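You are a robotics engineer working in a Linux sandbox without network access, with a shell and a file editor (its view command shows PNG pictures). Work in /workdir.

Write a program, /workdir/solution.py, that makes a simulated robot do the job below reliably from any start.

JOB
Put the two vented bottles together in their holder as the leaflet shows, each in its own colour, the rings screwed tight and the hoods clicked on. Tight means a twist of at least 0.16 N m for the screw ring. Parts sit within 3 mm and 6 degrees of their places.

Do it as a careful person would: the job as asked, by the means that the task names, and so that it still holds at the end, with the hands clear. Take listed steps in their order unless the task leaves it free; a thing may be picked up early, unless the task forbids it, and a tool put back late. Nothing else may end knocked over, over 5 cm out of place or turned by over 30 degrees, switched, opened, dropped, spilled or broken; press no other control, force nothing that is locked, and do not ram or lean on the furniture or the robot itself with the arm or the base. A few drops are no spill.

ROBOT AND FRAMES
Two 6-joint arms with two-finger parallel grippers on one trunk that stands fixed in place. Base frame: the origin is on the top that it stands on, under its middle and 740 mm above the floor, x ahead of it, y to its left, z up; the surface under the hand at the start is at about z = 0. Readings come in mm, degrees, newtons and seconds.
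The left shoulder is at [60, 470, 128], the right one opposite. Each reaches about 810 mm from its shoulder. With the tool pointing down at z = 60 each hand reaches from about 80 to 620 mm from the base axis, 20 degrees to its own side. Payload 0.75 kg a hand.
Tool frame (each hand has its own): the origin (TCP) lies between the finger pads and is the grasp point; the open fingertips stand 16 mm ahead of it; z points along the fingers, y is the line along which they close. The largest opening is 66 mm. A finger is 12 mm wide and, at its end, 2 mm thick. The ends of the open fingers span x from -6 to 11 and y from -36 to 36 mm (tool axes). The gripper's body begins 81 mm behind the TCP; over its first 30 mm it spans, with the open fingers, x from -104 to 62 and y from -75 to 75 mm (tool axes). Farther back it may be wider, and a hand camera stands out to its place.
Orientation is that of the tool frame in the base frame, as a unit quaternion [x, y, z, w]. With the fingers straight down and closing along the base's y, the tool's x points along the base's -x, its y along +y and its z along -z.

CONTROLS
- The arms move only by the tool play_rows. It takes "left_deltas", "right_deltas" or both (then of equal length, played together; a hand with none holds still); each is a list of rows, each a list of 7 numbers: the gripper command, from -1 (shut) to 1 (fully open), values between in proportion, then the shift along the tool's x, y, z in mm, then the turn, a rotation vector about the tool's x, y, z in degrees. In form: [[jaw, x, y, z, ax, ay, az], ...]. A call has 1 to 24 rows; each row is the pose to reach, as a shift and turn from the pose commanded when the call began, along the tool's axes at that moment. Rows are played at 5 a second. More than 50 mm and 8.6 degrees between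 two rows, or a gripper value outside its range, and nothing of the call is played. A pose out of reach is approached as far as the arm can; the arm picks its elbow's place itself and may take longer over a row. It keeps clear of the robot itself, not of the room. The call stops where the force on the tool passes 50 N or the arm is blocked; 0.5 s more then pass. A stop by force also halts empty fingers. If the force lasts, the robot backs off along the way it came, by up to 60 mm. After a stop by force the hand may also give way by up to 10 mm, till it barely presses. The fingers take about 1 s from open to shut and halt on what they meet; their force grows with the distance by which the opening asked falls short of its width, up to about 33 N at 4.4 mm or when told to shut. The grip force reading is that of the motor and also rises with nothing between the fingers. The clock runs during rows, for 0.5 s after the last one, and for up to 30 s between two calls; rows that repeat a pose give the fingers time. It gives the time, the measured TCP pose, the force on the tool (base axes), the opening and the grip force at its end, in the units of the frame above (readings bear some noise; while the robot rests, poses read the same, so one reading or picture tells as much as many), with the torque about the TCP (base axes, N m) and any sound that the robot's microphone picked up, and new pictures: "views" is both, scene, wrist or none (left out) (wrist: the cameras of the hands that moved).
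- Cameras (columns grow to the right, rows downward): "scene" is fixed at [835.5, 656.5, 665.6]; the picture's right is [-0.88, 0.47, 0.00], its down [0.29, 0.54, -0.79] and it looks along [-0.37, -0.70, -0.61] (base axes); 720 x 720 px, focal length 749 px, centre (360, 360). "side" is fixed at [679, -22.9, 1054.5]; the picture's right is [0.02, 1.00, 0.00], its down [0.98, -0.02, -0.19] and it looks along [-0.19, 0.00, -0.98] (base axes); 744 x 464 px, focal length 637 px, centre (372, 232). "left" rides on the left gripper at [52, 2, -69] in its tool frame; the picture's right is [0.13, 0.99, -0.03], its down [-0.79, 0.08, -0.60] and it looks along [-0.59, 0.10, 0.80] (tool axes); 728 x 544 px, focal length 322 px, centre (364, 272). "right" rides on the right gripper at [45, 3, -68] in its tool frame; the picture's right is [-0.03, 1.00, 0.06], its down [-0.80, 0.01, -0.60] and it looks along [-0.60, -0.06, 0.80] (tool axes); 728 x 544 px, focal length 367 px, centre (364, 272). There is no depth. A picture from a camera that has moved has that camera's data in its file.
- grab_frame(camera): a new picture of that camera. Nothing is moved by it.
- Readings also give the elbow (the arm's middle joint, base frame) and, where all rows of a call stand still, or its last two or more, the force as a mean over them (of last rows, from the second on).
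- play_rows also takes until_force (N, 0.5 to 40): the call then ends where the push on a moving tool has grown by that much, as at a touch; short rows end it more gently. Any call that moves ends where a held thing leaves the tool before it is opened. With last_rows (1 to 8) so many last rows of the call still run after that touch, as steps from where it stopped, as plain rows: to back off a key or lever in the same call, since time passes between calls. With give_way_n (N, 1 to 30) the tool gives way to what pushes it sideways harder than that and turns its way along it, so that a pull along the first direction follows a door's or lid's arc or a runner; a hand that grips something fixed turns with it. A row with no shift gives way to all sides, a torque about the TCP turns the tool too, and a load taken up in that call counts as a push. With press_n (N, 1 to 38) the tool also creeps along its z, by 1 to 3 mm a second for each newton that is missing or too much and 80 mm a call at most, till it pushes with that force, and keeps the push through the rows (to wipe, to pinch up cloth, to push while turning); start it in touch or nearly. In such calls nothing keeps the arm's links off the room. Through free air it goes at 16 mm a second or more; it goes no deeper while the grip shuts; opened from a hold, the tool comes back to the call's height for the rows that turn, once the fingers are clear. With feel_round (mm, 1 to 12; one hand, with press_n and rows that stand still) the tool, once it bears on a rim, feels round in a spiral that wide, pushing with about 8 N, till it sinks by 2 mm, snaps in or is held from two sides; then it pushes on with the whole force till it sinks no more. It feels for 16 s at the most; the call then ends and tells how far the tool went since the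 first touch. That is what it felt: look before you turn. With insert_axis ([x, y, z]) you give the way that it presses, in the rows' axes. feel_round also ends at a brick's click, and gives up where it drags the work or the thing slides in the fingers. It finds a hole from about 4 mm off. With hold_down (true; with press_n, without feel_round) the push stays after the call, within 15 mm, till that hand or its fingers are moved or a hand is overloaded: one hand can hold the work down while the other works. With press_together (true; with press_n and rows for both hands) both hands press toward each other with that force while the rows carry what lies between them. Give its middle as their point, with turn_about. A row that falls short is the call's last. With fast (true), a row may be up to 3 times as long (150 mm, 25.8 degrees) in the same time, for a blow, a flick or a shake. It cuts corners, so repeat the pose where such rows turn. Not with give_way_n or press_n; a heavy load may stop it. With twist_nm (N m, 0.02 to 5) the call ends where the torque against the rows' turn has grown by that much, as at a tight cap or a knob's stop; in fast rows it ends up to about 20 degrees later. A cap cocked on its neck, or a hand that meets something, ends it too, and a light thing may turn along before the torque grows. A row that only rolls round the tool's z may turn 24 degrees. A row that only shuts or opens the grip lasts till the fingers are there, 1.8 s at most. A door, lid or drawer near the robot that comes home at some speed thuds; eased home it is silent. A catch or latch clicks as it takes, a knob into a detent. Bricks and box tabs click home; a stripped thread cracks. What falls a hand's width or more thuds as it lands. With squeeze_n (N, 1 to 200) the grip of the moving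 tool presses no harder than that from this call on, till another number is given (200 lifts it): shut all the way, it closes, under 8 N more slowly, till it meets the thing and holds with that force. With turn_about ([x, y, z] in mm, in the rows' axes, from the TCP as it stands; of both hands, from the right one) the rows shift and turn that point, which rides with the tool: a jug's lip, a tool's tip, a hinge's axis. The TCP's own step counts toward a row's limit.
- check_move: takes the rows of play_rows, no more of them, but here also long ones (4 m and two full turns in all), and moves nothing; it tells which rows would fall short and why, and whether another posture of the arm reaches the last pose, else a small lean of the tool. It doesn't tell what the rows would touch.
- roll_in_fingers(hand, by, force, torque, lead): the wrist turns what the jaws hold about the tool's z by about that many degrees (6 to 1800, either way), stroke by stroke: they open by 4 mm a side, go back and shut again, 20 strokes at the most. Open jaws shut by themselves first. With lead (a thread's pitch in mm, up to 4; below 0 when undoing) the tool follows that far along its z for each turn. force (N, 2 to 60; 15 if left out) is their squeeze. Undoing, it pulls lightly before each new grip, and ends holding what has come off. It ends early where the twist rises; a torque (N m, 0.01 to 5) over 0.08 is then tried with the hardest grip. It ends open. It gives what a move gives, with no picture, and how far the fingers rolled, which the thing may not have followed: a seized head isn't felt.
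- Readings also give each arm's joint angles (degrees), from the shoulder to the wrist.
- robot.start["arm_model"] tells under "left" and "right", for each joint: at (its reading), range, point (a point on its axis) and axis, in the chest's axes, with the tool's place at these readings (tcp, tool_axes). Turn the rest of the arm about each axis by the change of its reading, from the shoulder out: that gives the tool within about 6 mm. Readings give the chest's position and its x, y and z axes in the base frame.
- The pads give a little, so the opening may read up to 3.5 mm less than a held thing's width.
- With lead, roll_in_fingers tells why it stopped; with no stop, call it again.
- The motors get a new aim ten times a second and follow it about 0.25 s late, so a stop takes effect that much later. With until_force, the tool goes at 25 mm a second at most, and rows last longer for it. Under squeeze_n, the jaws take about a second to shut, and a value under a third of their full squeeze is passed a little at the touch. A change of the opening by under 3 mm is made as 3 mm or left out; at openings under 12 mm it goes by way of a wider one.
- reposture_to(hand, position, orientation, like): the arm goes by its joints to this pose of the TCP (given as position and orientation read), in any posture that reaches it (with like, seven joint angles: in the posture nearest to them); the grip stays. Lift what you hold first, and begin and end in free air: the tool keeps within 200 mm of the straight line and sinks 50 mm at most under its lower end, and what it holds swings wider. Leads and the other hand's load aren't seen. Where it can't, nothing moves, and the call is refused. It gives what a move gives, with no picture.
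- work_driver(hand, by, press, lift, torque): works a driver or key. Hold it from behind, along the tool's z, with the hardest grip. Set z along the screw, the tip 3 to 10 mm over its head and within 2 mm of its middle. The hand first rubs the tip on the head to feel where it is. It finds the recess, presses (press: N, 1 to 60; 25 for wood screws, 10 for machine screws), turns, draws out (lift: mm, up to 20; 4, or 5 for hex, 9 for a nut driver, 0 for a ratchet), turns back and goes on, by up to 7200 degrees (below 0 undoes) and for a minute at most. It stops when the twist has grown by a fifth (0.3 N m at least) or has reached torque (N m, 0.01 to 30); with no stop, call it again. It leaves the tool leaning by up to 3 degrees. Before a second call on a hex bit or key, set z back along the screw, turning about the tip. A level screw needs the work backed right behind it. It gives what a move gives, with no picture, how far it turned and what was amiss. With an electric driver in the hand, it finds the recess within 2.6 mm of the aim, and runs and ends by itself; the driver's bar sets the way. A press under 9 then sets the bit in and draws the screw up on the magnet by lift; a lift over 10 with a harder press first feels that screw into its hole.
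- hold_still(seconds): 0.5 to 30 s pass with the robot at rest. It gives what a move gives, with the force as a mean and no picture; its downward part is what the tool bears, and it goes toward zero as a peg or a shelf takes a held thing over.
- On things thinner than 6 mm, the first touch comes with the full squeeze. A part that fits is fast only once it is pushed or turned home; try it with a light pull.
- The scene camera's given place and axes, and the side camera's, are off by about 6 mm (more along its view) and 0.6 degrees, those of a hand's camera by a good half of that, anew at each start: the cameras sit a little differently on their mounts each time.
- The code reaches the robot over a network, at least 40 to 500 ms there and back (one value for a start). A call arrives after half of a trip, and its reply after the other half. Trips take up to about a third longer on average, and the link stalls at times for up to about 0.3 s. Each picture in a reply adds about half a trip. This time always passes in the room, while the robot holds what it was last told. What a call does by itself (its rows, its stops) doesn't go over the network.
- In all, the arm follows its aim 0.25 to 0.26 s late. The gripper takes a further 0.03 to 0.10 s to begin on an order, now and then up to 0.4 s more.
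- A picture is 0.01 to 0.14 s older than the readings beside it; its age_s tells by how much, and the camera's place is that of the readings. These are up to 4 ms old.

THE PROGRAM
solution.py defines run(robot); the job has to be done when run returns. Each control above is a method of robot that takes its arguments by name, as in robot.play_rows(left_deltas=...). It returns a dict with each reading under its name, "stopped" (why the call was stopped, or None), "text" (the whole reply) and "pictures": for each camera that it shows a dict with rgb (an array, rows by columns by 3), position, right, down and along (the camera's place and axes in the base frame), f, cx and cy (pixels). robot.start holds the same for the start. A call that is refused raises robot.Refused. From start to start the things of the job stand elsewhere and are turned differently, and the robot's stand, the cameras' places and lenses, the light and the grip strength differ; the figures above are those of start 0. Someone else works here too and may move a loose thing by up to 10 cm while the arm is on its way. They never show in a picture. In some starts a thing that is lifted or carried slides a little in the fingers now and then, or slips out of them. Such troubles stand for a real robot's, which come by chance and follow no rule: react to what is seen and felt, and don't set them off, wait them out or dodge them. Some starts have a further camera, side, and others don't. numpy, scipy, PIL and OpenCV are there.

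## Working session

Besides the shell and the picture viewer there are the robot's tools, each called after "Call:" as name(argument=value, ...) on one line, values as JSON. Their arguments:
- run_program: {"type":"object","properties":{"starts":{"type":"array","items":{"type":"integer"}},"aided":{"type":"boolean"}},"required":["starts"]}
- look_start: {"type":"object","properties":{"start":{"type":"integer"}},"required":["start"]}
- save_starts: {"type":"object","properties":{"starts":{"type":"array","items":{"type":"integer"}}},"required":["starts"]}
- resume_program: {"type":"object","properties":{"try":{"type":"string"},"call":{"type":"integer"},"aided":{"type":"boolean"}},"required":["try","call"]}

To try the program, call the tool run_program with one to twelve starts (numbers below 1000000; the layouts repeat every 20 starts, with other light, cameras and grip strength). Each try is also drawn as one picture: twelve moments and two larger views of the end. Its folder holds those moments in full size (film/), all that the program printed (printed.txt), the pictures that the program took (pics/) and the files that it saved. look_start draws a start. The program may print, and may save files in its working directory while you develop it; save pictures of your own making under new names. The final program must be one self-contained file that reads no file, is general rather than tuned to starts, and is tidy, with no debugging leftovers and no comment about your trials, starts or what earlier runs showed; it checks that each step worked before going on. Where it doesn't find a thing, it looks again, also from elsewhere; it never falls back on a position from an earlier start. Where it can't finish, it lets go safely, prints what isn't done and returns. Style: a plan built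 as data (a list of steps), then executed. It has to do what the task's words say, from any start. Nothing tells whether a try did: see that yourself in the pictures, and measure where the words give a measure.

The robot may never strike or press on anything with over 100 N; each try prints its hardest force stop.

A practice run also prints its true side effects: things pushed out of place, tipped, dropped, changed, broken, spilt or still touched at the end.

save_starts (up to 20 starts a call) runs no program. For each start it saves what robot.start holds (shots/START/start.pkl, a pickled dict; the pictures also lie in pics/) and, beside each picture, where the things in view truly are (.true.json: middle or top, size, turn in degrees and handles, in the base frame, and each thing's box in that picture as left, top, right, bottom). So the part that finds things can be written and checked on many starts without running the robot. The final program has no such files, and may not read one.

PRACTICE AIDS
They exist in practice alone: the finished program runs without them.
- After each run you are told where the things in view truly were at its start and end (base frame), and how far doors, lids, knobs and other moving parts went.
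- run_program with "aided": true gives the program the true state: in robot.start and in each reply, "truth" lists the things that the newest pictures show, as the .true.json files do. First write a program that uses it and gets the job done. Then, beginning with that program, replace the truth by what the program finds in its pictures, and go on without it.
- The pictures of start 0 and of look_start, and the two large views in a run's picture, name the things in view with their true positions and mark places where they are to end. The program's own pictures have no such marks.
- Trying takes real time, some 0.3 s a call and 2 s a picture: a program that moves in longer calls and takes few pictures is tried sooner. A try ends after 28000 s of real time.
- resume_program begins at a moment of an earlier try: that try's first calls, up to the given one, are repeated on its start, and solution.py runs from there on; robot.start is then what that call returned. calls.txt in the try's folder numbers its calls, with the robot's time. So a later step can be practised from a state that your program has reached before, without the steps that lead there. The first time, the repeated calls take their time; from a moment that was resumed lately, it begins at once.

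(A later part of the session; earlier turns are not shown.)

View /workdir/v/scene0.png

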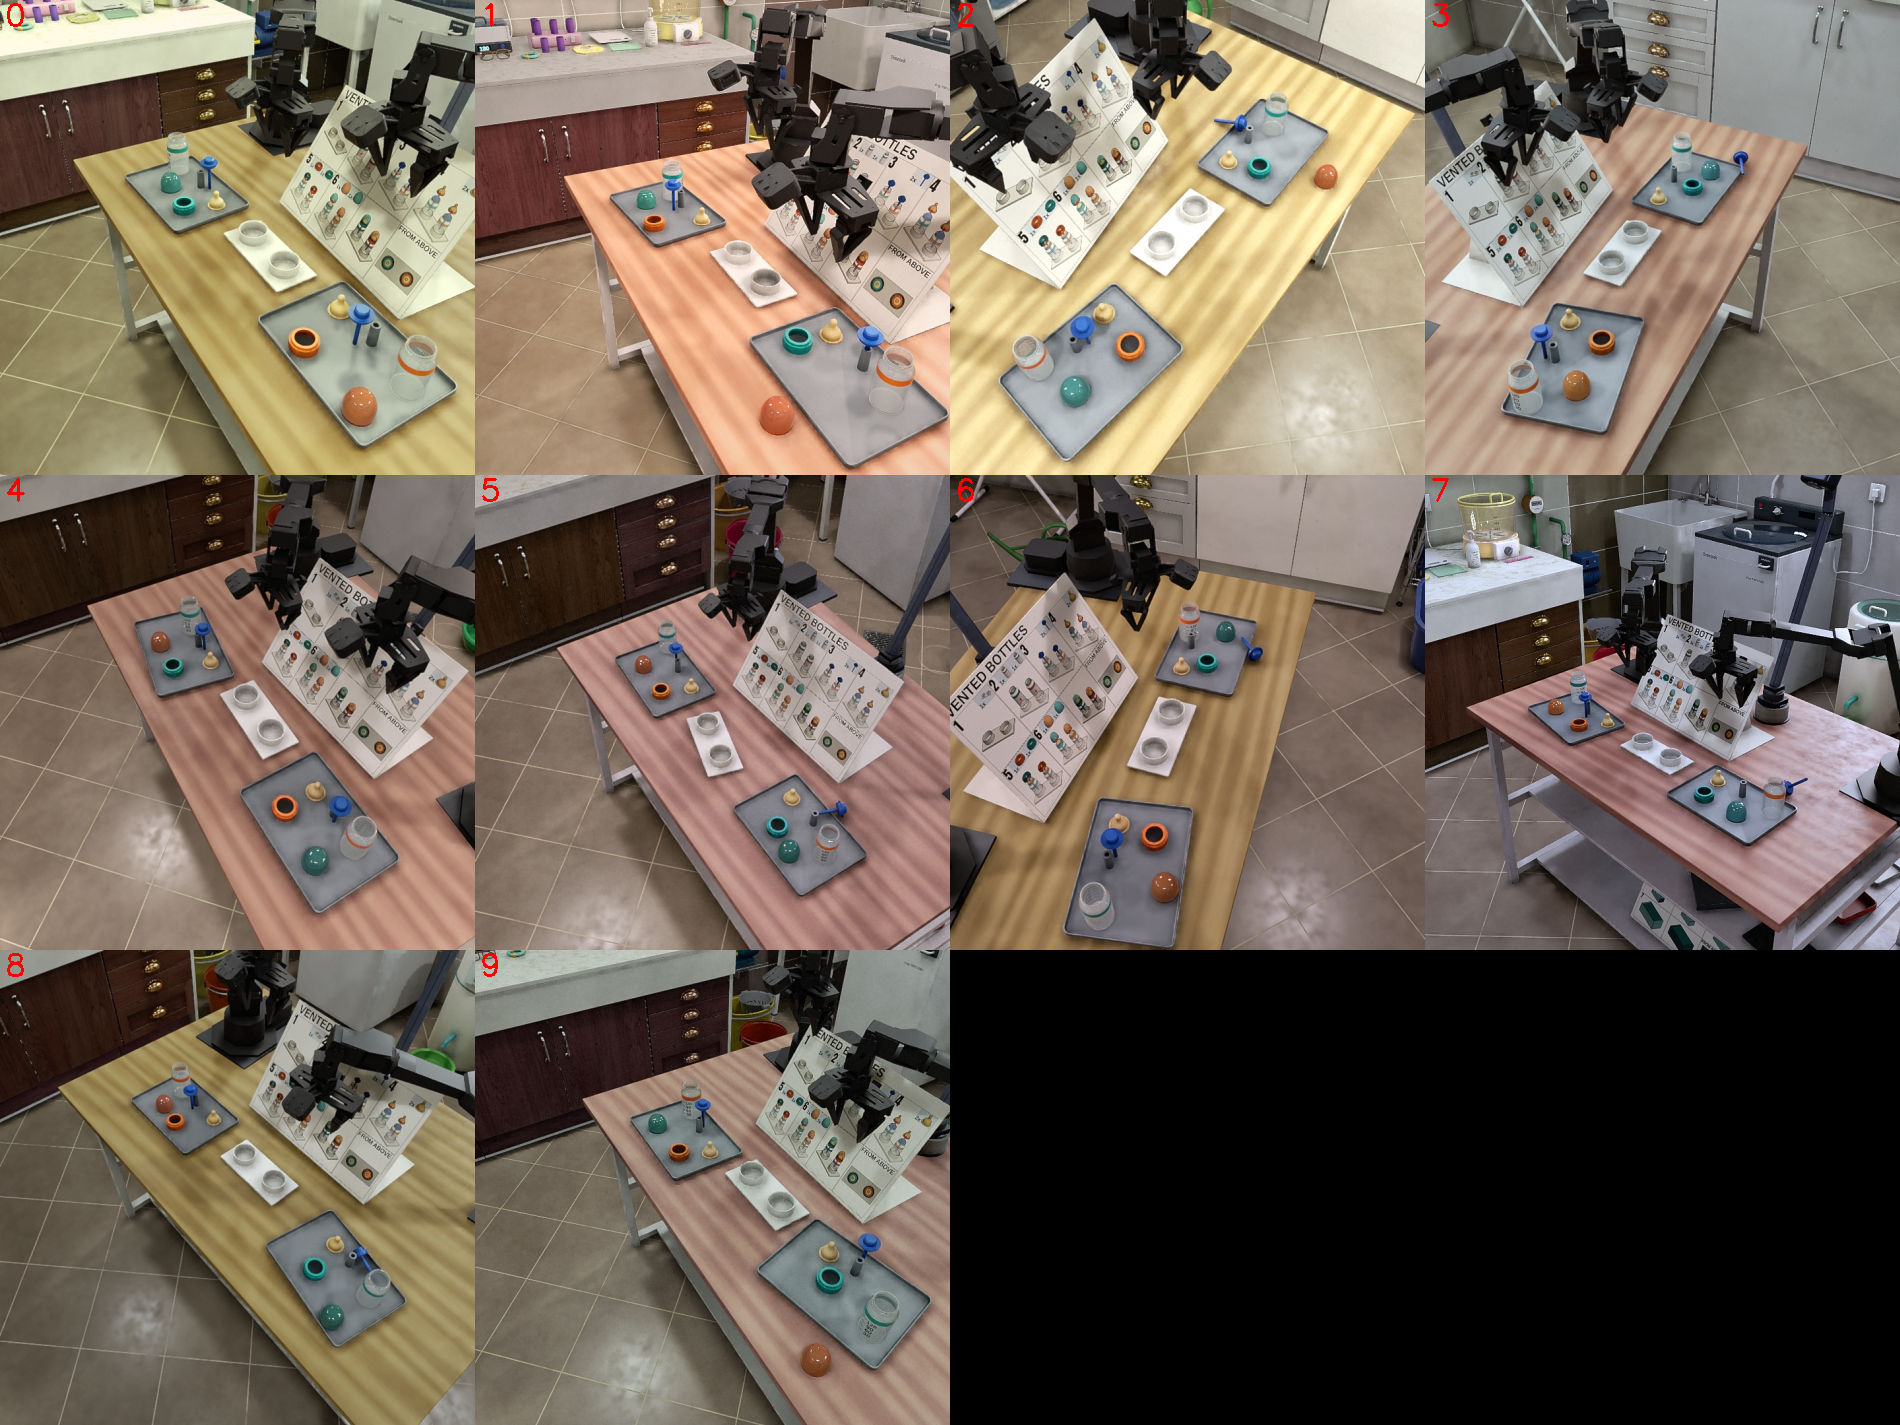

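View /workdir/v/scene1.png

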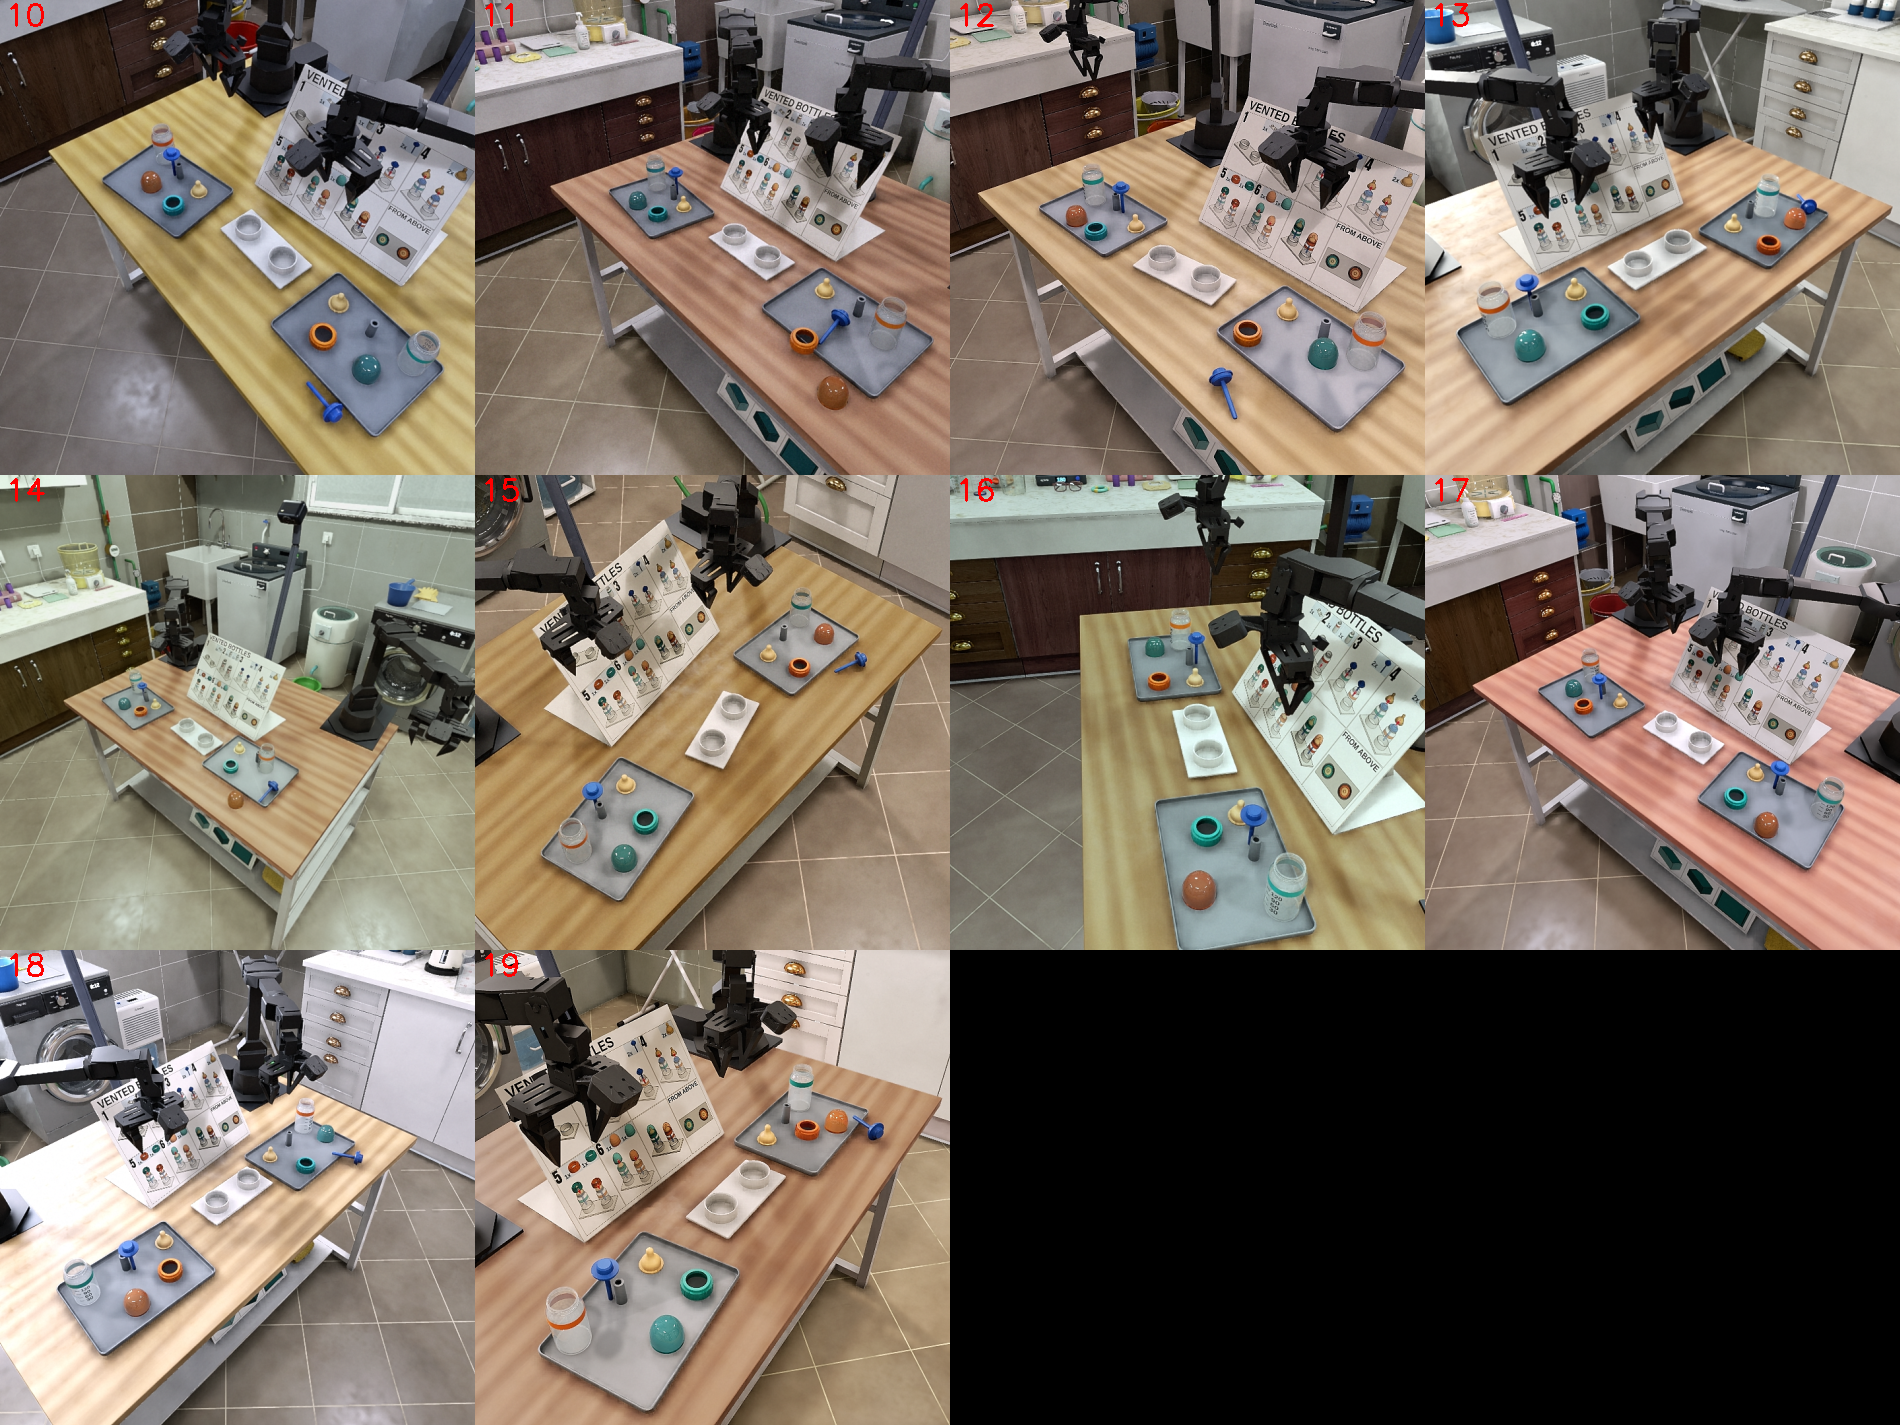

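View /workdir/v/side0.png

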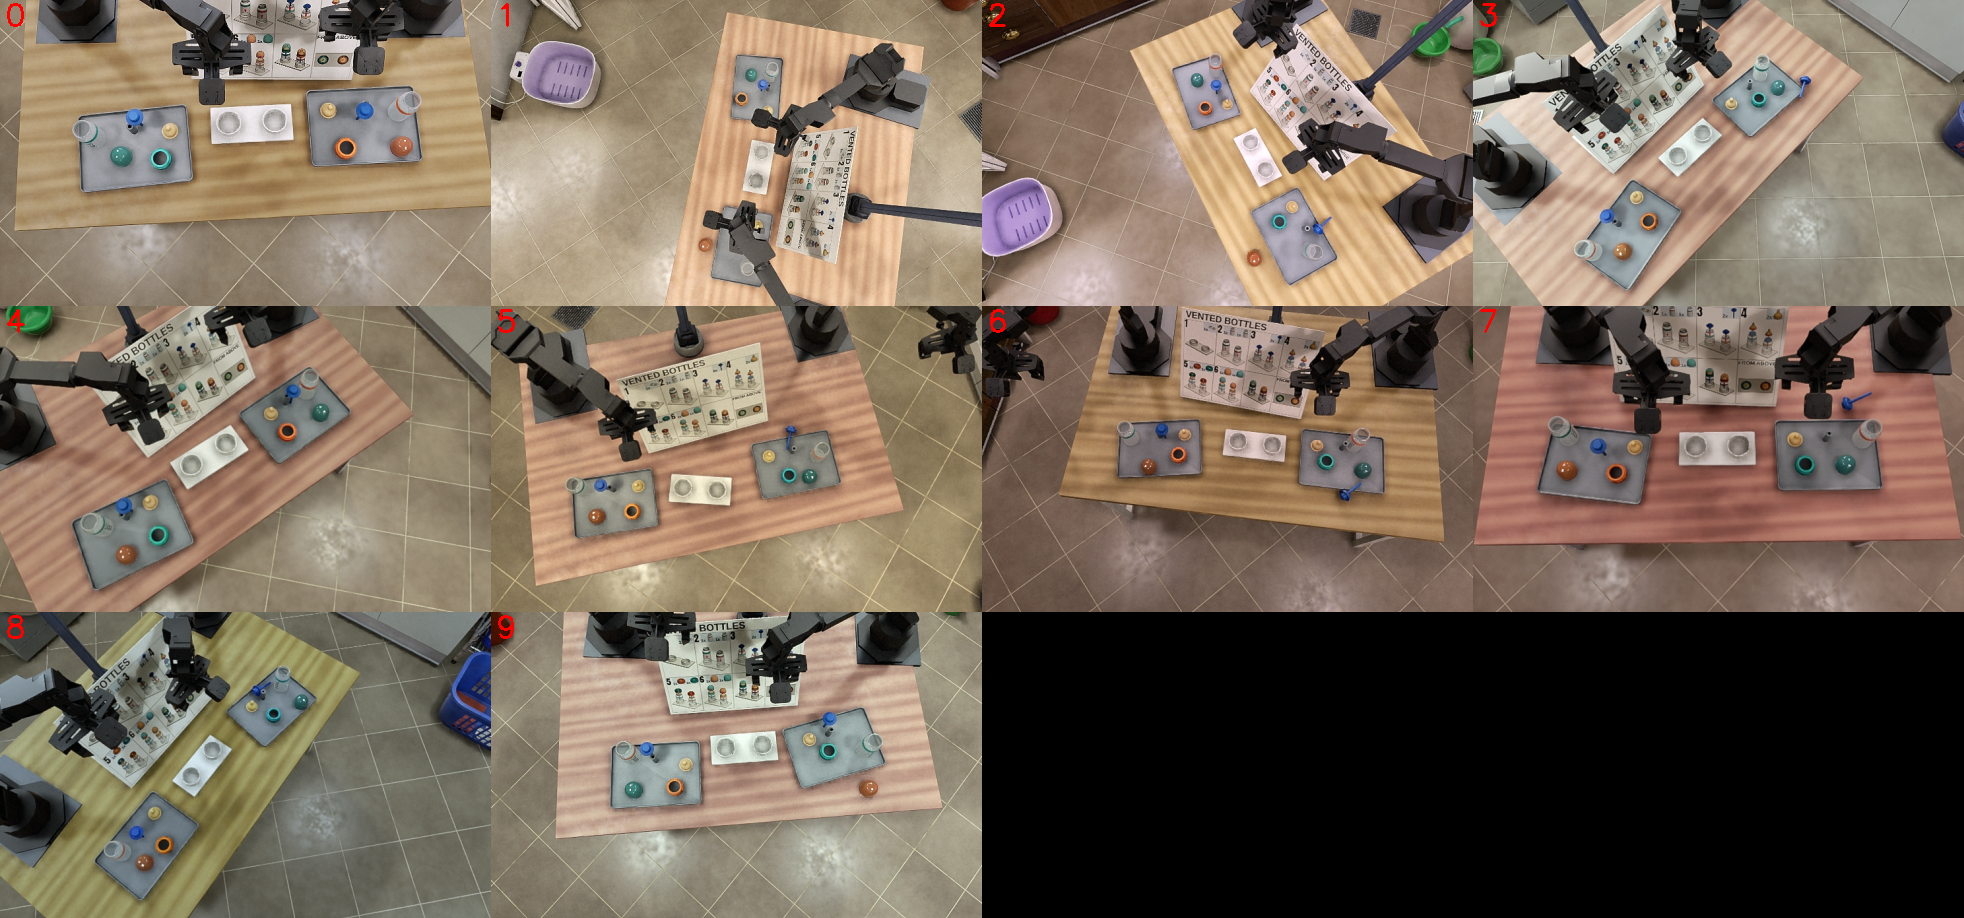

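View /workdir/v/side1.png

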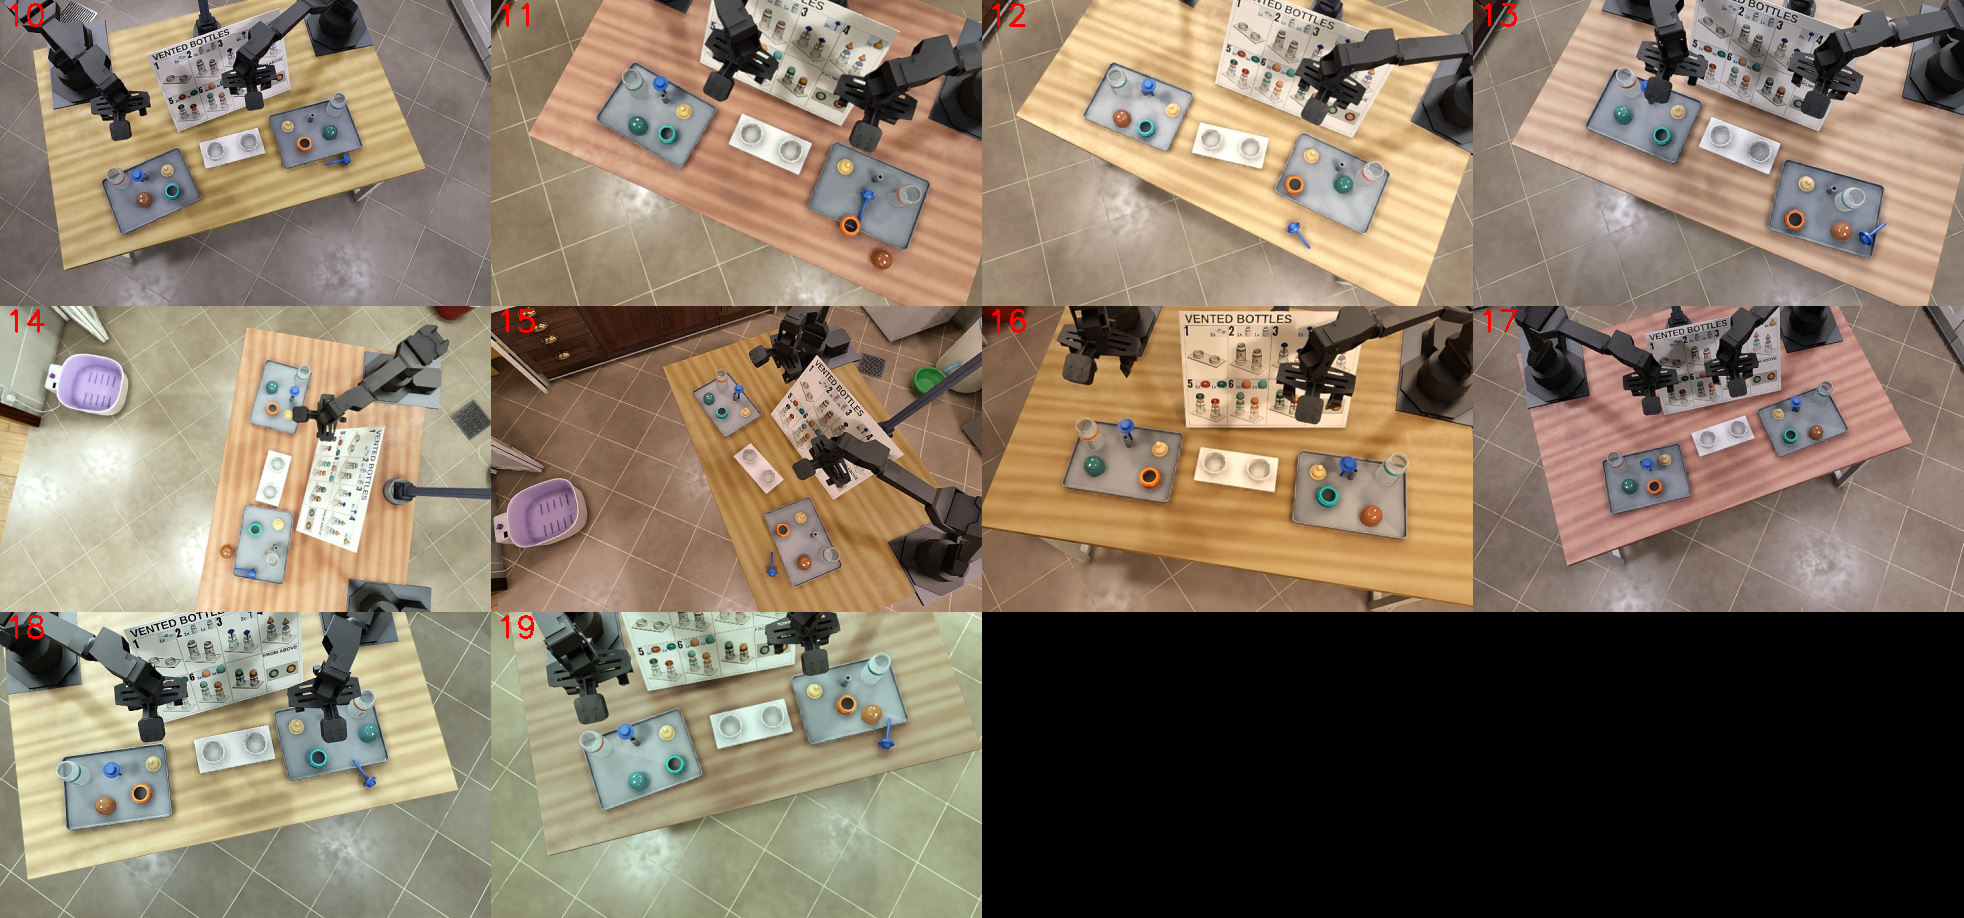

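```bash
cd /workdir; cat > tr.py <<'E'
import json,glob,pickle
def truth(s):
    T={}
    for f in sorted(glob.glob(f'shots/{s}/pics/*.true.json')):
        for t in json.load(open(f))['things']:
            T[(t['name'],tuple(t['centre']))]=t
    return sorted(T.values(),key=lambda t:(t['name'],t['centre'][1]))
def start(s): return pickle.load(open(f'shots/{s}/start.pkl','rb'))
E
python3 -c "
from tr import *
import collections
names=sorted({t['name'] for s in range(20) for t in truth(s)})
print(names)
print({k for s in range(20) for t in truth(s) for k in t})
for n in names:
    print(n)
    for s in range(20):
        print('  ',s,' | '.join('%s s%s y%d t%d z%s'%(','.join(str(int(v)) for v in t['centre']),','.join(str(int(v)) for v in t['size']),t['yaw'],t['tilt'],','.join(str(int(v)) for v in t['foot_top_z'])) for t in truth(s) if t['name']==n))
"
```

```text
['bottle hood', 'bottle parts tray', 'latex teat', 'leaflet', 'screw ring', 'twin bottle holder', 'vent tube', 'vented bottle']
{'centre', 'foot_top_z', 'tilt', 'name', 'box', 'size', 'yaw'}
bottle hood
   0 483,-333,24 s51,51,40 y113 t0 z4,44 | 469,374,24 s51,51,40 y67 t0 z4,44
   1 516,-373,15 s48,48,37 y155 t0 z-3,34 | 484,293,12 s48,48,37 y-17 t0 z-7,30
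   2 454,-372,13 s48,48,37 y-13 t0 z-6,32 | 626,265,9 s48,48,37 y-147 t0 z-9,28
   3 483,-403,22 s48,48,37 y176 t0 z3,40 | 490,305,22 s48,48,37 y-172 t0 z3,40
   4 572,-305,21 s52,52,41 y-101 t0 z1,42 | 474,380,21 s52,52,41 y131 t0 z1,42
   5 535,-422,21 s49,49,38 y109 t0 z2,40 | 578,279,21 s49,49,38 y109 t0 z2,40
   6 509,-388,15 s49,49,39 y68 t0 z-5,34 | 483,295,15 s49,49,39 y-168 t0 z-5,34
   7 478,-445,18 s48,48,38 y-124 t0 z-1,37 | 442,264,18 s48,48,38 y38 t0 z-1,37
   8 438,-404,17 s47,47,37 y-167 t0 z-2,35 | 580,288,17 s47,47,37 y-41 t0 z-2,35
   9 625,-355,19 s52,52,40 y141 t0 z-1,39 | 598,376,15 s52,52,40 y142 t0 z-5,35
   10 556,-317,17 s50,50,39 y-152 t0 z-2,37 | 465,326,17 s50,50,39 y-172 t0 z-2,37
   11 516,-328,22 s49,49,38 y111 t0 z3,42 | 564,379,19 s49,49,38 y-91 t0 z-1,38
   12 581,-340,20 s48,48,38 y-41 t0 z1,39 | 432,280,20 s48,48,38 y-141 t0 z1,39
   13 471,-387,18 s51,51,40 y77 t0 z-2,38 | 599,280,18 s51,51,40 y-116 t0 z-2,38
   14 546,-373,20 s51,51,40 y163 t0 z0,41 | 657,309,16 s51,51,40 y67 t0 z-4,36
   15 552,-415,18 s47,47,37 y1 t0 z0,37 | 474,312,18 s47,47,37 y-93 t0 z0,37
   16 526,-360,18 s49,49,39 y-153 t0 z-1,37 | 485,327,18 s49,49,39 y71 t0 z-1,37
   17 531,-282,16 s48,48,38 y100 t0 z-3,34 | 495,365,16 s48,48,38 y97 t0 z-3,34
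   18 532,-318,23 s52,52,41 y-102 t0 z2,43 | 434,432,23 s52,52,41 y-1 t0 z2,43
   19 528,-388,17 s52,52,40 y114 t0 z-3,37 | 487,268,17 s52,52,40 y-109 t0 z-3,37
bottle parts tray
   0 460,-300,24 s280,200,49 y95 t0 z0,49 | 411,283,24 s280,200,49 y92 t0 z0,49
   1 478,-331,16 s261,187,46 y103 t0 z-7,39 | 355,255,16 s261,187,46 y97 t0 z-7,39
   2 449,-320,14 s261,187,46 y77 t0 z-9,36 | 477,273,14 s261,187,46 y84 t0 z-9,36
   3 458,-352,22 s261,186,46 y98 t0 z-1,45 | 456,243,22 s261,186,46 y84 t0 z-1,45
   4 523,-268,22 s287,205,50 y87 t0 z-3,47 | 434,313,22 s287,205,50 y97 t0 z-3,47
   5 504,-361,21 s268,191,47 y85 t0 z-2,45
   6 441,-361,15 s270,193,47 y96 t0 z-9,39 | 451,232,15 s270,193,47 y86 t0 z-9,39
   7 455,-376,19 s265,189,46 y85 t0 z-4,42 | 414,221,19 s265,189,46 y92 t0 z-4,42
   8 410,-355,17 s259,185,45 y85 t0 z-6,40 | 499,230,17 s259,185,45 y75 t0 z-6,40
   9 573,-291,20 s283,202,50 y95 t0 z-5,45 | 466,270,20 s283,202,50 y108 t0 z-5,45
   10 526,-292,18 s274,196,48 y103 t0 z-6,42 | 449,279,18 s274,196,48 y93 t0 z-6,42
   11 465,-300,23 s269,192,47 y85 t0 z-1,46 | 427,293,23 s269,192,47 y91 t0 z-1,46
   12 439,252,20 s265,189,46 y94 t0 z-3,43
   13 451,-331,18 s281,201,49 y86 t0 z-6,43 | 548,228,18 s281,201,49 y92 t0 z-6,43
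   14 506,-339,21 s282,202,49 y80 t0 z-4,46
   15 491,-370,19 s260,186,46 y102 t0 z-4,42 | 446,242,19 s260,186,46 y88 t0 z-4,42
   16 488,-295,18 s270,193,47 y95 t0 z-5,42 | 437,273,18 s270,193,47 y95 t0 z-5,42
   17 515,-224,16 s264,189,46 y90 t0 z-7,39 | 439,335,16 s264,189,46 y98 t0 z-7,39
   18 481,-284,23 s288,206,50 y90 t0 z-2,49 | 426,324,23 s288,206,50 y93 t0 z-2,49
   19 469,-369,18 s283,202,50 y97 t0 z-7,42 | 429,221,18 s283,202,50 y91 t0 z-7,42
latex teat
   0 416,-212,24 s42,42,40 y-33 t0 z4,44 | 369,196,24 s42,42,40 y92 t0 z4,44
   1 412,-257,15 s39,39,37 y-153 t0 z-3,34 | 323,171,15 s39,39,37 y97 t0 z-3,34
   2 409,-233,13 s39,39,37 y60 t0 z-6,32 | 427,199,13 s39,39,37 y84 t0 z-6,32
   3 398,-269,22 s39,39,37 y30 t0 z3,40 | 409,159,22 s39,39,37 y93 t0 z3,40
   4 470,-190,21 s43,43,41 y-118 t0 z1,42 | 399,249,21 s43,43,41 y-8 t0 z1,42
   5 468,-276,21 s40,40,38 y-21 t0 z2,40 | 477,168,21 s40,40,38 y87 t0 z2,40
   6 389,-284,15 s40,40,39 y96 t0 z-5,34 | 402,153,15 s40,40,39 y86 t0 z-5,34
   7 408,-279,18 s40,40,38 y113 t0 z-1,37 | 374,138,18 s40,40,38 y92 t0 z-1,37
   8 376,-273,17 s39,39,37 y85 t0 z-2,35 | 443,192,17 s39,39,37 y-156 t0 z-2,35
   9 539,-199,19 s43,43,40 y-172 t0 z-1,39 | 443,195,19 s43,43,40 y72 t0 z-1,39
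   10 473,-231,17 s41,41,39 y-144 t0 z-2,37 | 409,194,17 s41,41,39 y93 t0 z-2,37
   11 429,-238,22 s40,40,38 y-125 t0 z3,42 | 385,211,22 s40,40,38 y91 t0 z3,42
   12 485,-234,20 s40,40,38 y86 t0 z1,39 | 403,169,20 s40,40,38 y94 t0 z1,39
   13 412,-242,18 s42,42,40 y86 t0 z-2,38 | 502,161,18 s42,42,40 y115 t0 z-2,38
   14 465,-267,20 s42,42,40 y-52 t0 z0,41 | 465,182,20 s42,42,40 y86 t0 z0,41
   15 433,-301,18 s39,39,37 y-87 t0 z0,37 | 414,173,18 s39,39,37 y-23 t0 z0,37
   16 437,-217,18 s41,41,39 y95 t0 z-1,37 | 401,187,18 s41,41,39 y95 t0 z-1,37
   17 466,-151,16 s40,40,38 y-1 t0 z-3,34 | 395,262,16 s40,40,38 y101 t0 z-3,34
   18 433,-179,23 s43,43,41 y-146 t0 z2,44 | 385,234,23 s43,43,41 y93 t0 z2,44
   19 412,-290,17 s42,42,40 y-3 t0 z-3,37 | 385,134,17 s42,42,40 y91 t0 z-3,37
leaflet
   0 185,54,132 s420,193,265 y89 t0 z0,265
   1 164,1,125 s420,193,265 y95 t0 z-7,258
   2 200,-31,123 s420,193,265 y94 t0 z-9,256
   3 194,-55,132 s420,193,265 y90 t0 z-1,265
   4 209,47,129 s420,193,265 y101 t0 z-3,262
   5 264,-14,131 s420,193,265 y92 t0 z-2,263
   6 182,-92,124 s420,193,265 y81 t0 z-9,257
   7 184,-120,128 s420,193,265 y90 t0 z-4,261
   8 193,-27,127 s420,193,265 y84 t0 z-6,260
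   9 252,-62,128 s420,193,265 y96 t0 z-5,260
   10 216,17,126 s420,193,265 y100 t0 z-6,259
   11 189,-50,132 s420,193,265 y89 t0 z-1,265
   12 230,23,130 s420,193,265 y97 t0 z-3,262
   13 231,-45,126 s420,193,265 y85 t0 z-6,259
   14 264,6,129 s420,193,265 y81 t0 z-4,261
   15 211,-63,129 s420,193,265 y99 t0 z-4,261
   16 214,10,127 s420,193,265 y104 t0 z-5,260
   17 211,88,126 s420,193,265 y90 t0 z-7,258
   18 194,55,131 s420,193,265 y98 t0 z-2,264
   19 192,-106,125 s420,193,265 y88 t0 z-7,258
screw ring
   0 490,-233,14 s53,53,21 y-124 t0 z4,25 | 471,233,14 s53,53,21 y-98 t0 z4,25
   1 522,-269,6 s49,49,20 y117 t0 z-3,16 | 387,169,6 s49,49,20 y-142 t0 z-3,16
   2 487,-261,4 s49,49,20 y119 t0 z-6,14 | 493,214,4 s49,49,20 y-101 t0 z-6,14
   3 479,-296,13 s49,49,20 y22 t0 z3,23 | 469,227,13 s49,49,20 y-85 t0 z3,23
   4 567,-208,11 s54,54,21 y88 t0 z1,22 | 479,258,11 s54,54,21 y-152 t0 z1,22
   5 547,-308,12 s50,50,20 y-91 t0 z2,22 | 558,213,12 s50,50,20 y-29 t0 z2,22
   6 464,-296,5 s51,51,20 y-57 t0 z-5,16 | 460,179,5 s51,51,20 y12 t0 z-5,16
   7 482,-318,9 s50,50,20 y101 t0 z-1,19 | 446,161,9 s50,50,20 y-169 t0 z-1,19
   8 458,-335,8 s49,49,19 y135 t0 z-2,17 | 523,198,8 s49,49,19 y-165 t0 z-2,17
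   9 613,-227,10 s53,53,21 y-26 t0 z-1,20 | 483,252,10 s53,53,21 y98 t0 z-1,20
   10 548,-225,8 s51,51,21 y140 t0 z-2,18 | 486,230,8 s51,51,21 y168 t0 z-2,18
   11 504,-248,13 s51,51,20 y-25 t0 z3,23 | 521,276,14 s51,51,20 y1 t0 z4,25
   12 570,-266,11 s50,50,20 y-48 t0 z1,21 | 501,168,11 s50,50,20 y174 t0 z1,21
   13 496,-260,8 s53,53,21 y116 t0 z-2,19 | 607,154,8 s53,53,21 y43 t0 z-2,19
   14 535,-282,11 s53,53,21 y10 t0 z0,21 | 555,211,11 s53,53,21 y-154 t0 z0,21
   15 524,-334,10 s49,49,20 y18 t0 z0,19 | 495,188,10 s49,49,20 y-123 t0 z0,19
   16 521,-215,9 s51,51,20 y-157 t0 z-1,19 | 462,219,9 s51,51,20 y20 t0 z-1,19
   17 553,-203,7 s50,50,20 y-12 t0 z-3,17 | 487,277,7 s50,50,20 y-105 t0 z-3,17
   18 512,-218,13 s54,54,22 y-160 t0 z2,24 | 485,277,13 s54,54,22 y-1 t0 z2,24
   19 506,-284,7 s53,53,21 y90 t0 z-3,18 | 445,208,7 s53,53,21 y96 t0 z-3,18
twin bottle holder
   0 401,-3,16 s210,96,32 y92 t0 z0,32
   1 381,-38,8 s196,90,30 y97 t0 z-7,23
   2 428,-8,6 s196,90,30 y84 t0 z-9,21
   3 409,-42,14 s196,89,30 y86 t0 z-1,29
   4 429,20,13 s215,98,33 y95 t0 z-3,29
   5 530,-80,13 s201,92,31 y-108 t0 z-2,29
   6 413,-51,7 s202,93,31 y86 t0 z-9,22
   7 405,-65,11 s199,91,30 y92 t0 z-4,26
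   8 414,-69,9 s194,89,30 y85 t0 z-6,24
   9 477,-16,11 s213,97,32 y96 t0 z-5,27
   10 444,-7,9 s206,94,31 y93 t0 z-6,25
   11 411,8,15 s202,92,31 y91 t0 z-1,30
   12 491,-38,12 s199,91,30 y-73 t0 z-3,27
   13 453,-45,10 s211,96,32 y86 t0 z-6,26
   14 502,1,12 s212,97,32 y-100 t0 z-4,28
   15 480,-60,11 s195,89,30 y107 t0 z-4,26
   16 443,-13,10 s203,93,31 y95 t0 z-5,26
   17 429,56,8 s198,90,30 y96 t0 z-7,23
   18 424,52,15 s216,99,33 y93 t0 z-2,31
   19 437,-59,9 s212,97,32 y91 t0 z-7,25
vent tube
   0 399,-286,47 s42,42,86 y-90 t0 z4,89 | 392,269,47 s42,42,86 y108 t0 z4,89
   1 459,-328,36 s39,39,80 y153 t0 z-3,76 | 312,249,36 s39,39,80 y-132 t0 z-3,76
   2 419,-291,34 s39,39,80 y93 t0 z-6,74 | 374,299,5 s39,39,80 y97 t73 z-28,39
   3 397,-361,43 s39,39,80 y-53 t0 z3,83 | 554,360,17 s39,39,80 y-150 t86 z-11,46
   4 466,-246,44 s43,43,88 y21 t0 z1,88 | 396,321,44 s43,43,88 y34 t0 z1,88
   5 453,-375,43 s40,40,82 y-16 t0 z2,84 | 435,250,15 s40,40,82 y-122 t84 z-18,48
   6 403,-347,36 s40,40,82 y-168 t0 z-5,78 | 551,254,9 s40,40,82 y39 t86 z-17,36
   7 430,-355,40 s40,40,81 y-129 t0 z-1,80 | 268,299,30 s40,40,81 y146 t134 z-18,78
   8 387,-346,38 s39,39,79 y-93 t0 z-2,77 | 439,271,10 s39,39,79 y-18 t76 z-19,40
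   9 509,-308,42 s43,43,87 y-165 t0 z-1,86 | 397,243,42 s43,43,87 y-125 t0 z-1,86
   10 490,-316,39 s41,41,84 y72 t0 z-2,81 | 568,320,7 s41,41,84 y179 t77 z-27,40
   11 402,-308,44 s40,40,82 y-35 t0 z3,85 | 460,290,16 s40,40,82 y-74 t76 z-20,53
   12 475,-307,41 s40,40,81 y-159 t0 z1,82 | 613,245,10 s40,40,81 y-53 t76 z-25,44
   13 391,-328,41 s42,42,86 y-20 t0 z-2,83 | 575,359,14 s42,42,86 y49 t82 z-16,45
   14 459,-345,43 s42,42,86 y178 t0 z0,86 | 578,375,14 s42,42,86 y-92 t76 z-23,51
   15 432,-376,40 s39,39,79 y103 t0 z0,79 | 576,274,9 s39,39,79 y162 t76 z-27,44
   16 427,-299,40 s41,41,83 y-54 t0 z-1,81 | 395,245,40 s41,41,83 y62 t0 z-1,81
   17 492,-205,37 s40,40,81 y-147 t0 z-3,77 | 395,314,37 s40,40,81 y4 t0 z-3,77
   18 449,-273,46 s43,43,88 y100 t0 z2,90 | 543,392,18 s43,43,88 y116 t87 z-10,45
   19 407,-383,40 s42,42,86 y-115 t0 z-3,83 | 548,294,12 s42,42,86 y64 t87 z-15,39
vented bottle
   0 432,-402,53 s54,54,99 y85 t0 z4,103 | 375,376,53 s54,54,99 y-94 t0 z4,103
   1 442,-393,43 s50,50,92 y-134 t0 z-3,89 | 317,317,43 s50,50,92 y-48 t0 z-3,89
   2 372,-369,41 s50,50,92 y-149 t0 z-6,87 | 464,340,41 s50,50,92 y-122 t0 z-6,87
   3 418,-458,49 s50,50,92 y-17 t0 z3,95 | 410,309,49 s50,50,92 y126 t0 z3,95
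   4 470,-333,51 s55,55,101 y129 t0 z1,102 | 387,383,51 s55,55,101 y-52 t0 z1,102
   5 433,-452,49 s52,52,95 y-117 t0 z2,97 | 514,326,49 s52,52,95 y118 t0 z2,97
   6 411,-459,43 s52,52,95 y-133 t0 z-5,91 | 393,272,43 s52,52,95 y24 t0 z-5,91
   7 384,-455,46 s51,51,94 y161 t0 z-1,93 | 369,313,46 s51,51,94 y-130 t0 z-1,93
   8 364,-413,44 s50,50,92 y-108 t0 z-2,90 | 488,313,44 s50,50,92 y-27 t0 z-2,90
   9 516,-371,49 s55,55,100 y127 t0 z-1,99 | 470,369,49 s55,55,100 y100 t0 z-1,99
   10 478,-381,46 s53,53,97 y-124 t0 z-2,94 | 385,364,46 s53,53,97 y-100 t0 z-2,94
   11 424,-376,51 s52,52,95 y-77 t0 z3,98 | 401,363,51 s52,52,95 y-20 t0 z3,98
   12 504,-393,48 s51,51,94 y70 t0 z1,94 | 382,321,48 s51,51,94 y-47 t0 z1,94
   13 386,-394,47 s54,54,99 y-6 t0 z-2,97 | 518,271,47 s54,54,99 y-48 t0 z-2,97
   14 430,-424,50 s54,54,100 y88 t0 z0,100 | 482,308,50 s54,54,100 y45 t0 z0,100
   15 475,-460,46 s50,50,92 y-46 t0 z0,92 | 393,319,46 s50,50,92 y-73 t0 z0,92
   16 459,-387,46 s52,52,96 y97 t0 z-1,94 | 369,354,46 s52,52,96 y124 t0 z-1,94
   17 452,-302,43 s51,51,93 y172 t0 z-3,90 | 372,423,43 s51,51,93 y116 t0 z-3,90
   18 436,-382,53 s56,56,102 y71 t0 z2,104 | 357,415,53 s56,56,102 y76 t0 z2,104
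   19 414,-472,47 s55,55,100 y-51 t0 z-3,97 | 375,298,47 s55,55,100 y-152 t0 z-3,97
```

```bash
cd /workdir; python3 -c "
from tr import *
import cv2,numpy as np
a=start(5)['pictures']['scene']['rgb'][170:470,380:680,::-1]
b=start(16)['pictures']['side']['rgb'][0:190,290:570,::-1]
c=start(6)['pictures']['scene']['rgb'][150:530,0:300,::-1]
out=np.zeros((1140,1800,3),np.uint8)
out[:900,:900]=cv2.resize(a,None,fx=3,fy=3,interpolation=cv2.INTER_CUBIC)
out[:,900:]=cv2.resize(c,None,fx=3,fy=3,interpolation=cv2.INTER_CUBIC)
cv2.imwrite('v/a.png',out)
for s in range(20):
    d=start(s); print(s,d['left_position'],d['right_position'],d['left_orientation'],[round(d['pictures'][c]['f']) for c in ('scene','side','left','right')],d['chest position'])
"
```

```text
0 [298.3, 191.2, 260.9] [339.4, -88.7, 208.5] [0.001, 1.0, 0.008, -0.007] [749, 637, 322, 367] [0.0, -0.1, 128.0]
1 [375.8, 180.8, 202.4] [330.8, -120.1, 251.5] [0.003, 1.0, 0.008, -0.009] [764, 562, 325, 317] [-0.0, 0.0, 128.2]
2 [338.5, 98.4, 199.6] [287.5, -206.5, 290.9] [0.004, 1.0, 0.01, -0.008] [795, 454, 368, 336] [0.1, -0.1, 127.9]
3 [346.7, 66.2, 238.5] [291.4, -200.6, 292.0] [0.003, 1.0, 0.01, -0.007] [989, 529, 374, 369] [-0.1, 0.1, 128.2]
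4 [291.6, 201.2, 290.8] [340.0, -86.1, 206.1] [0.002, 1.0, 0.008, -0.007] [674, 554, 366, 380] [-0.1, -0.0, 128.0]
5 [337.6, 703.4, 197.4] [359.8, -211.0, 208.5] [-0.003, 1.0, -0.008, -0.01] [989, 580, 352, 347] [0.1, 0.0, 128.2]
6 [338.6, 96.0, 200.3] [315.7, -727.5, 192.8] [0.004, 1.0, 0.01, -0.007] [849, 544, 377, 376] [0.3, -0.1, 127.9]
7 [332.3, 118.1, 225.5] [369.0, -194.1, 205.7] [0.004, 1.0, 0.009, -0.007] [989, 637, 391, 338] [-0.2, -0.2, 127.9]
8 [350.1, 31.3, 202.3] [279.5, -217.3, 312.8] [0.005, 1.0, 0.01, -0.008] [671, 514, 352, 392] [-0.1, -0.0, 128.1]
9 [346.6, 61.0, 203.9] [285.7, -208.7, 296.3] [0.004, 1.0, 0.011, -0.008] [683, 522, 370, 339] [-0.0, -0.1, 128.0]
10 [344.6, 71.3, 202.3] [362.0, -279.5, 231.7] [0.004, 1.0, 0.01, -0.008] [701, 637, 393, 334] [-0.0, 0.1, 128.2]
11 [316.7, 156.0, 232.0] [333.3, -110.6, 208.8] [0.003, 1.0, 0.009, -0.007] [669, 620, 386, 393] [-0.1, 0.0, 128.0]
12 [333.3, 115.4, 207.2] [329.3, -713.7, 201.6] [0.004, 1.0, 0.009, -0.007] [783, 637, 364, 334] [-0.1, 0.0, 128.3]
13 [340.7, 91.1, 226.8] [396.6, -235.1, 203.6] [0.003, 1.0, 0.01, -0.007] [703, 591, 392, 392] [-0.1, 0.1, 128.1]
14 [319.4, 724.1, 222.5] [371.3, -188.7, 207.0] [-0.003, 1.0, -0.01, -0.01] [500, 473, 337, 355] [-0.0, 0.0, 127.9]
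15 [343.8, 76.4, 205.4] [328.1, -258.9, 258.1] [0.004, 1.0, 0.011, -0.008] [989, 418, 320, 393] [-0.1, -0.1, 128.0]
16 [333.3, 114.2, 204.2] [395.4, -303.3, 254.5] [0.003, 1.0, 0.01, -0.008] [748, 637, 330, 382] [-0.0, -0.1, 127.9]
17 [336.9, 103.1, 202.2] [328.7, -126.2, 203.5] [0.003, 1.0, 0.01, -0.006] [634, 637, 326, 365] [-0.1, 0.0, 128.1]
18 [387.3, 251.9, 209.1] [335.8, -102.4, 207.7] [0.002, 1.0, 0.006, -0.009] [624, 603, 360, 336] [0.1, -0.1, 127.7]
19 [345.7, 63.6, 202.8] [369.6, -360.6, 276.2] [0.004, 1.0, 0.011, -0.008] [837, 597, 337, 321] [0.1, -0.0, 128.0]
```

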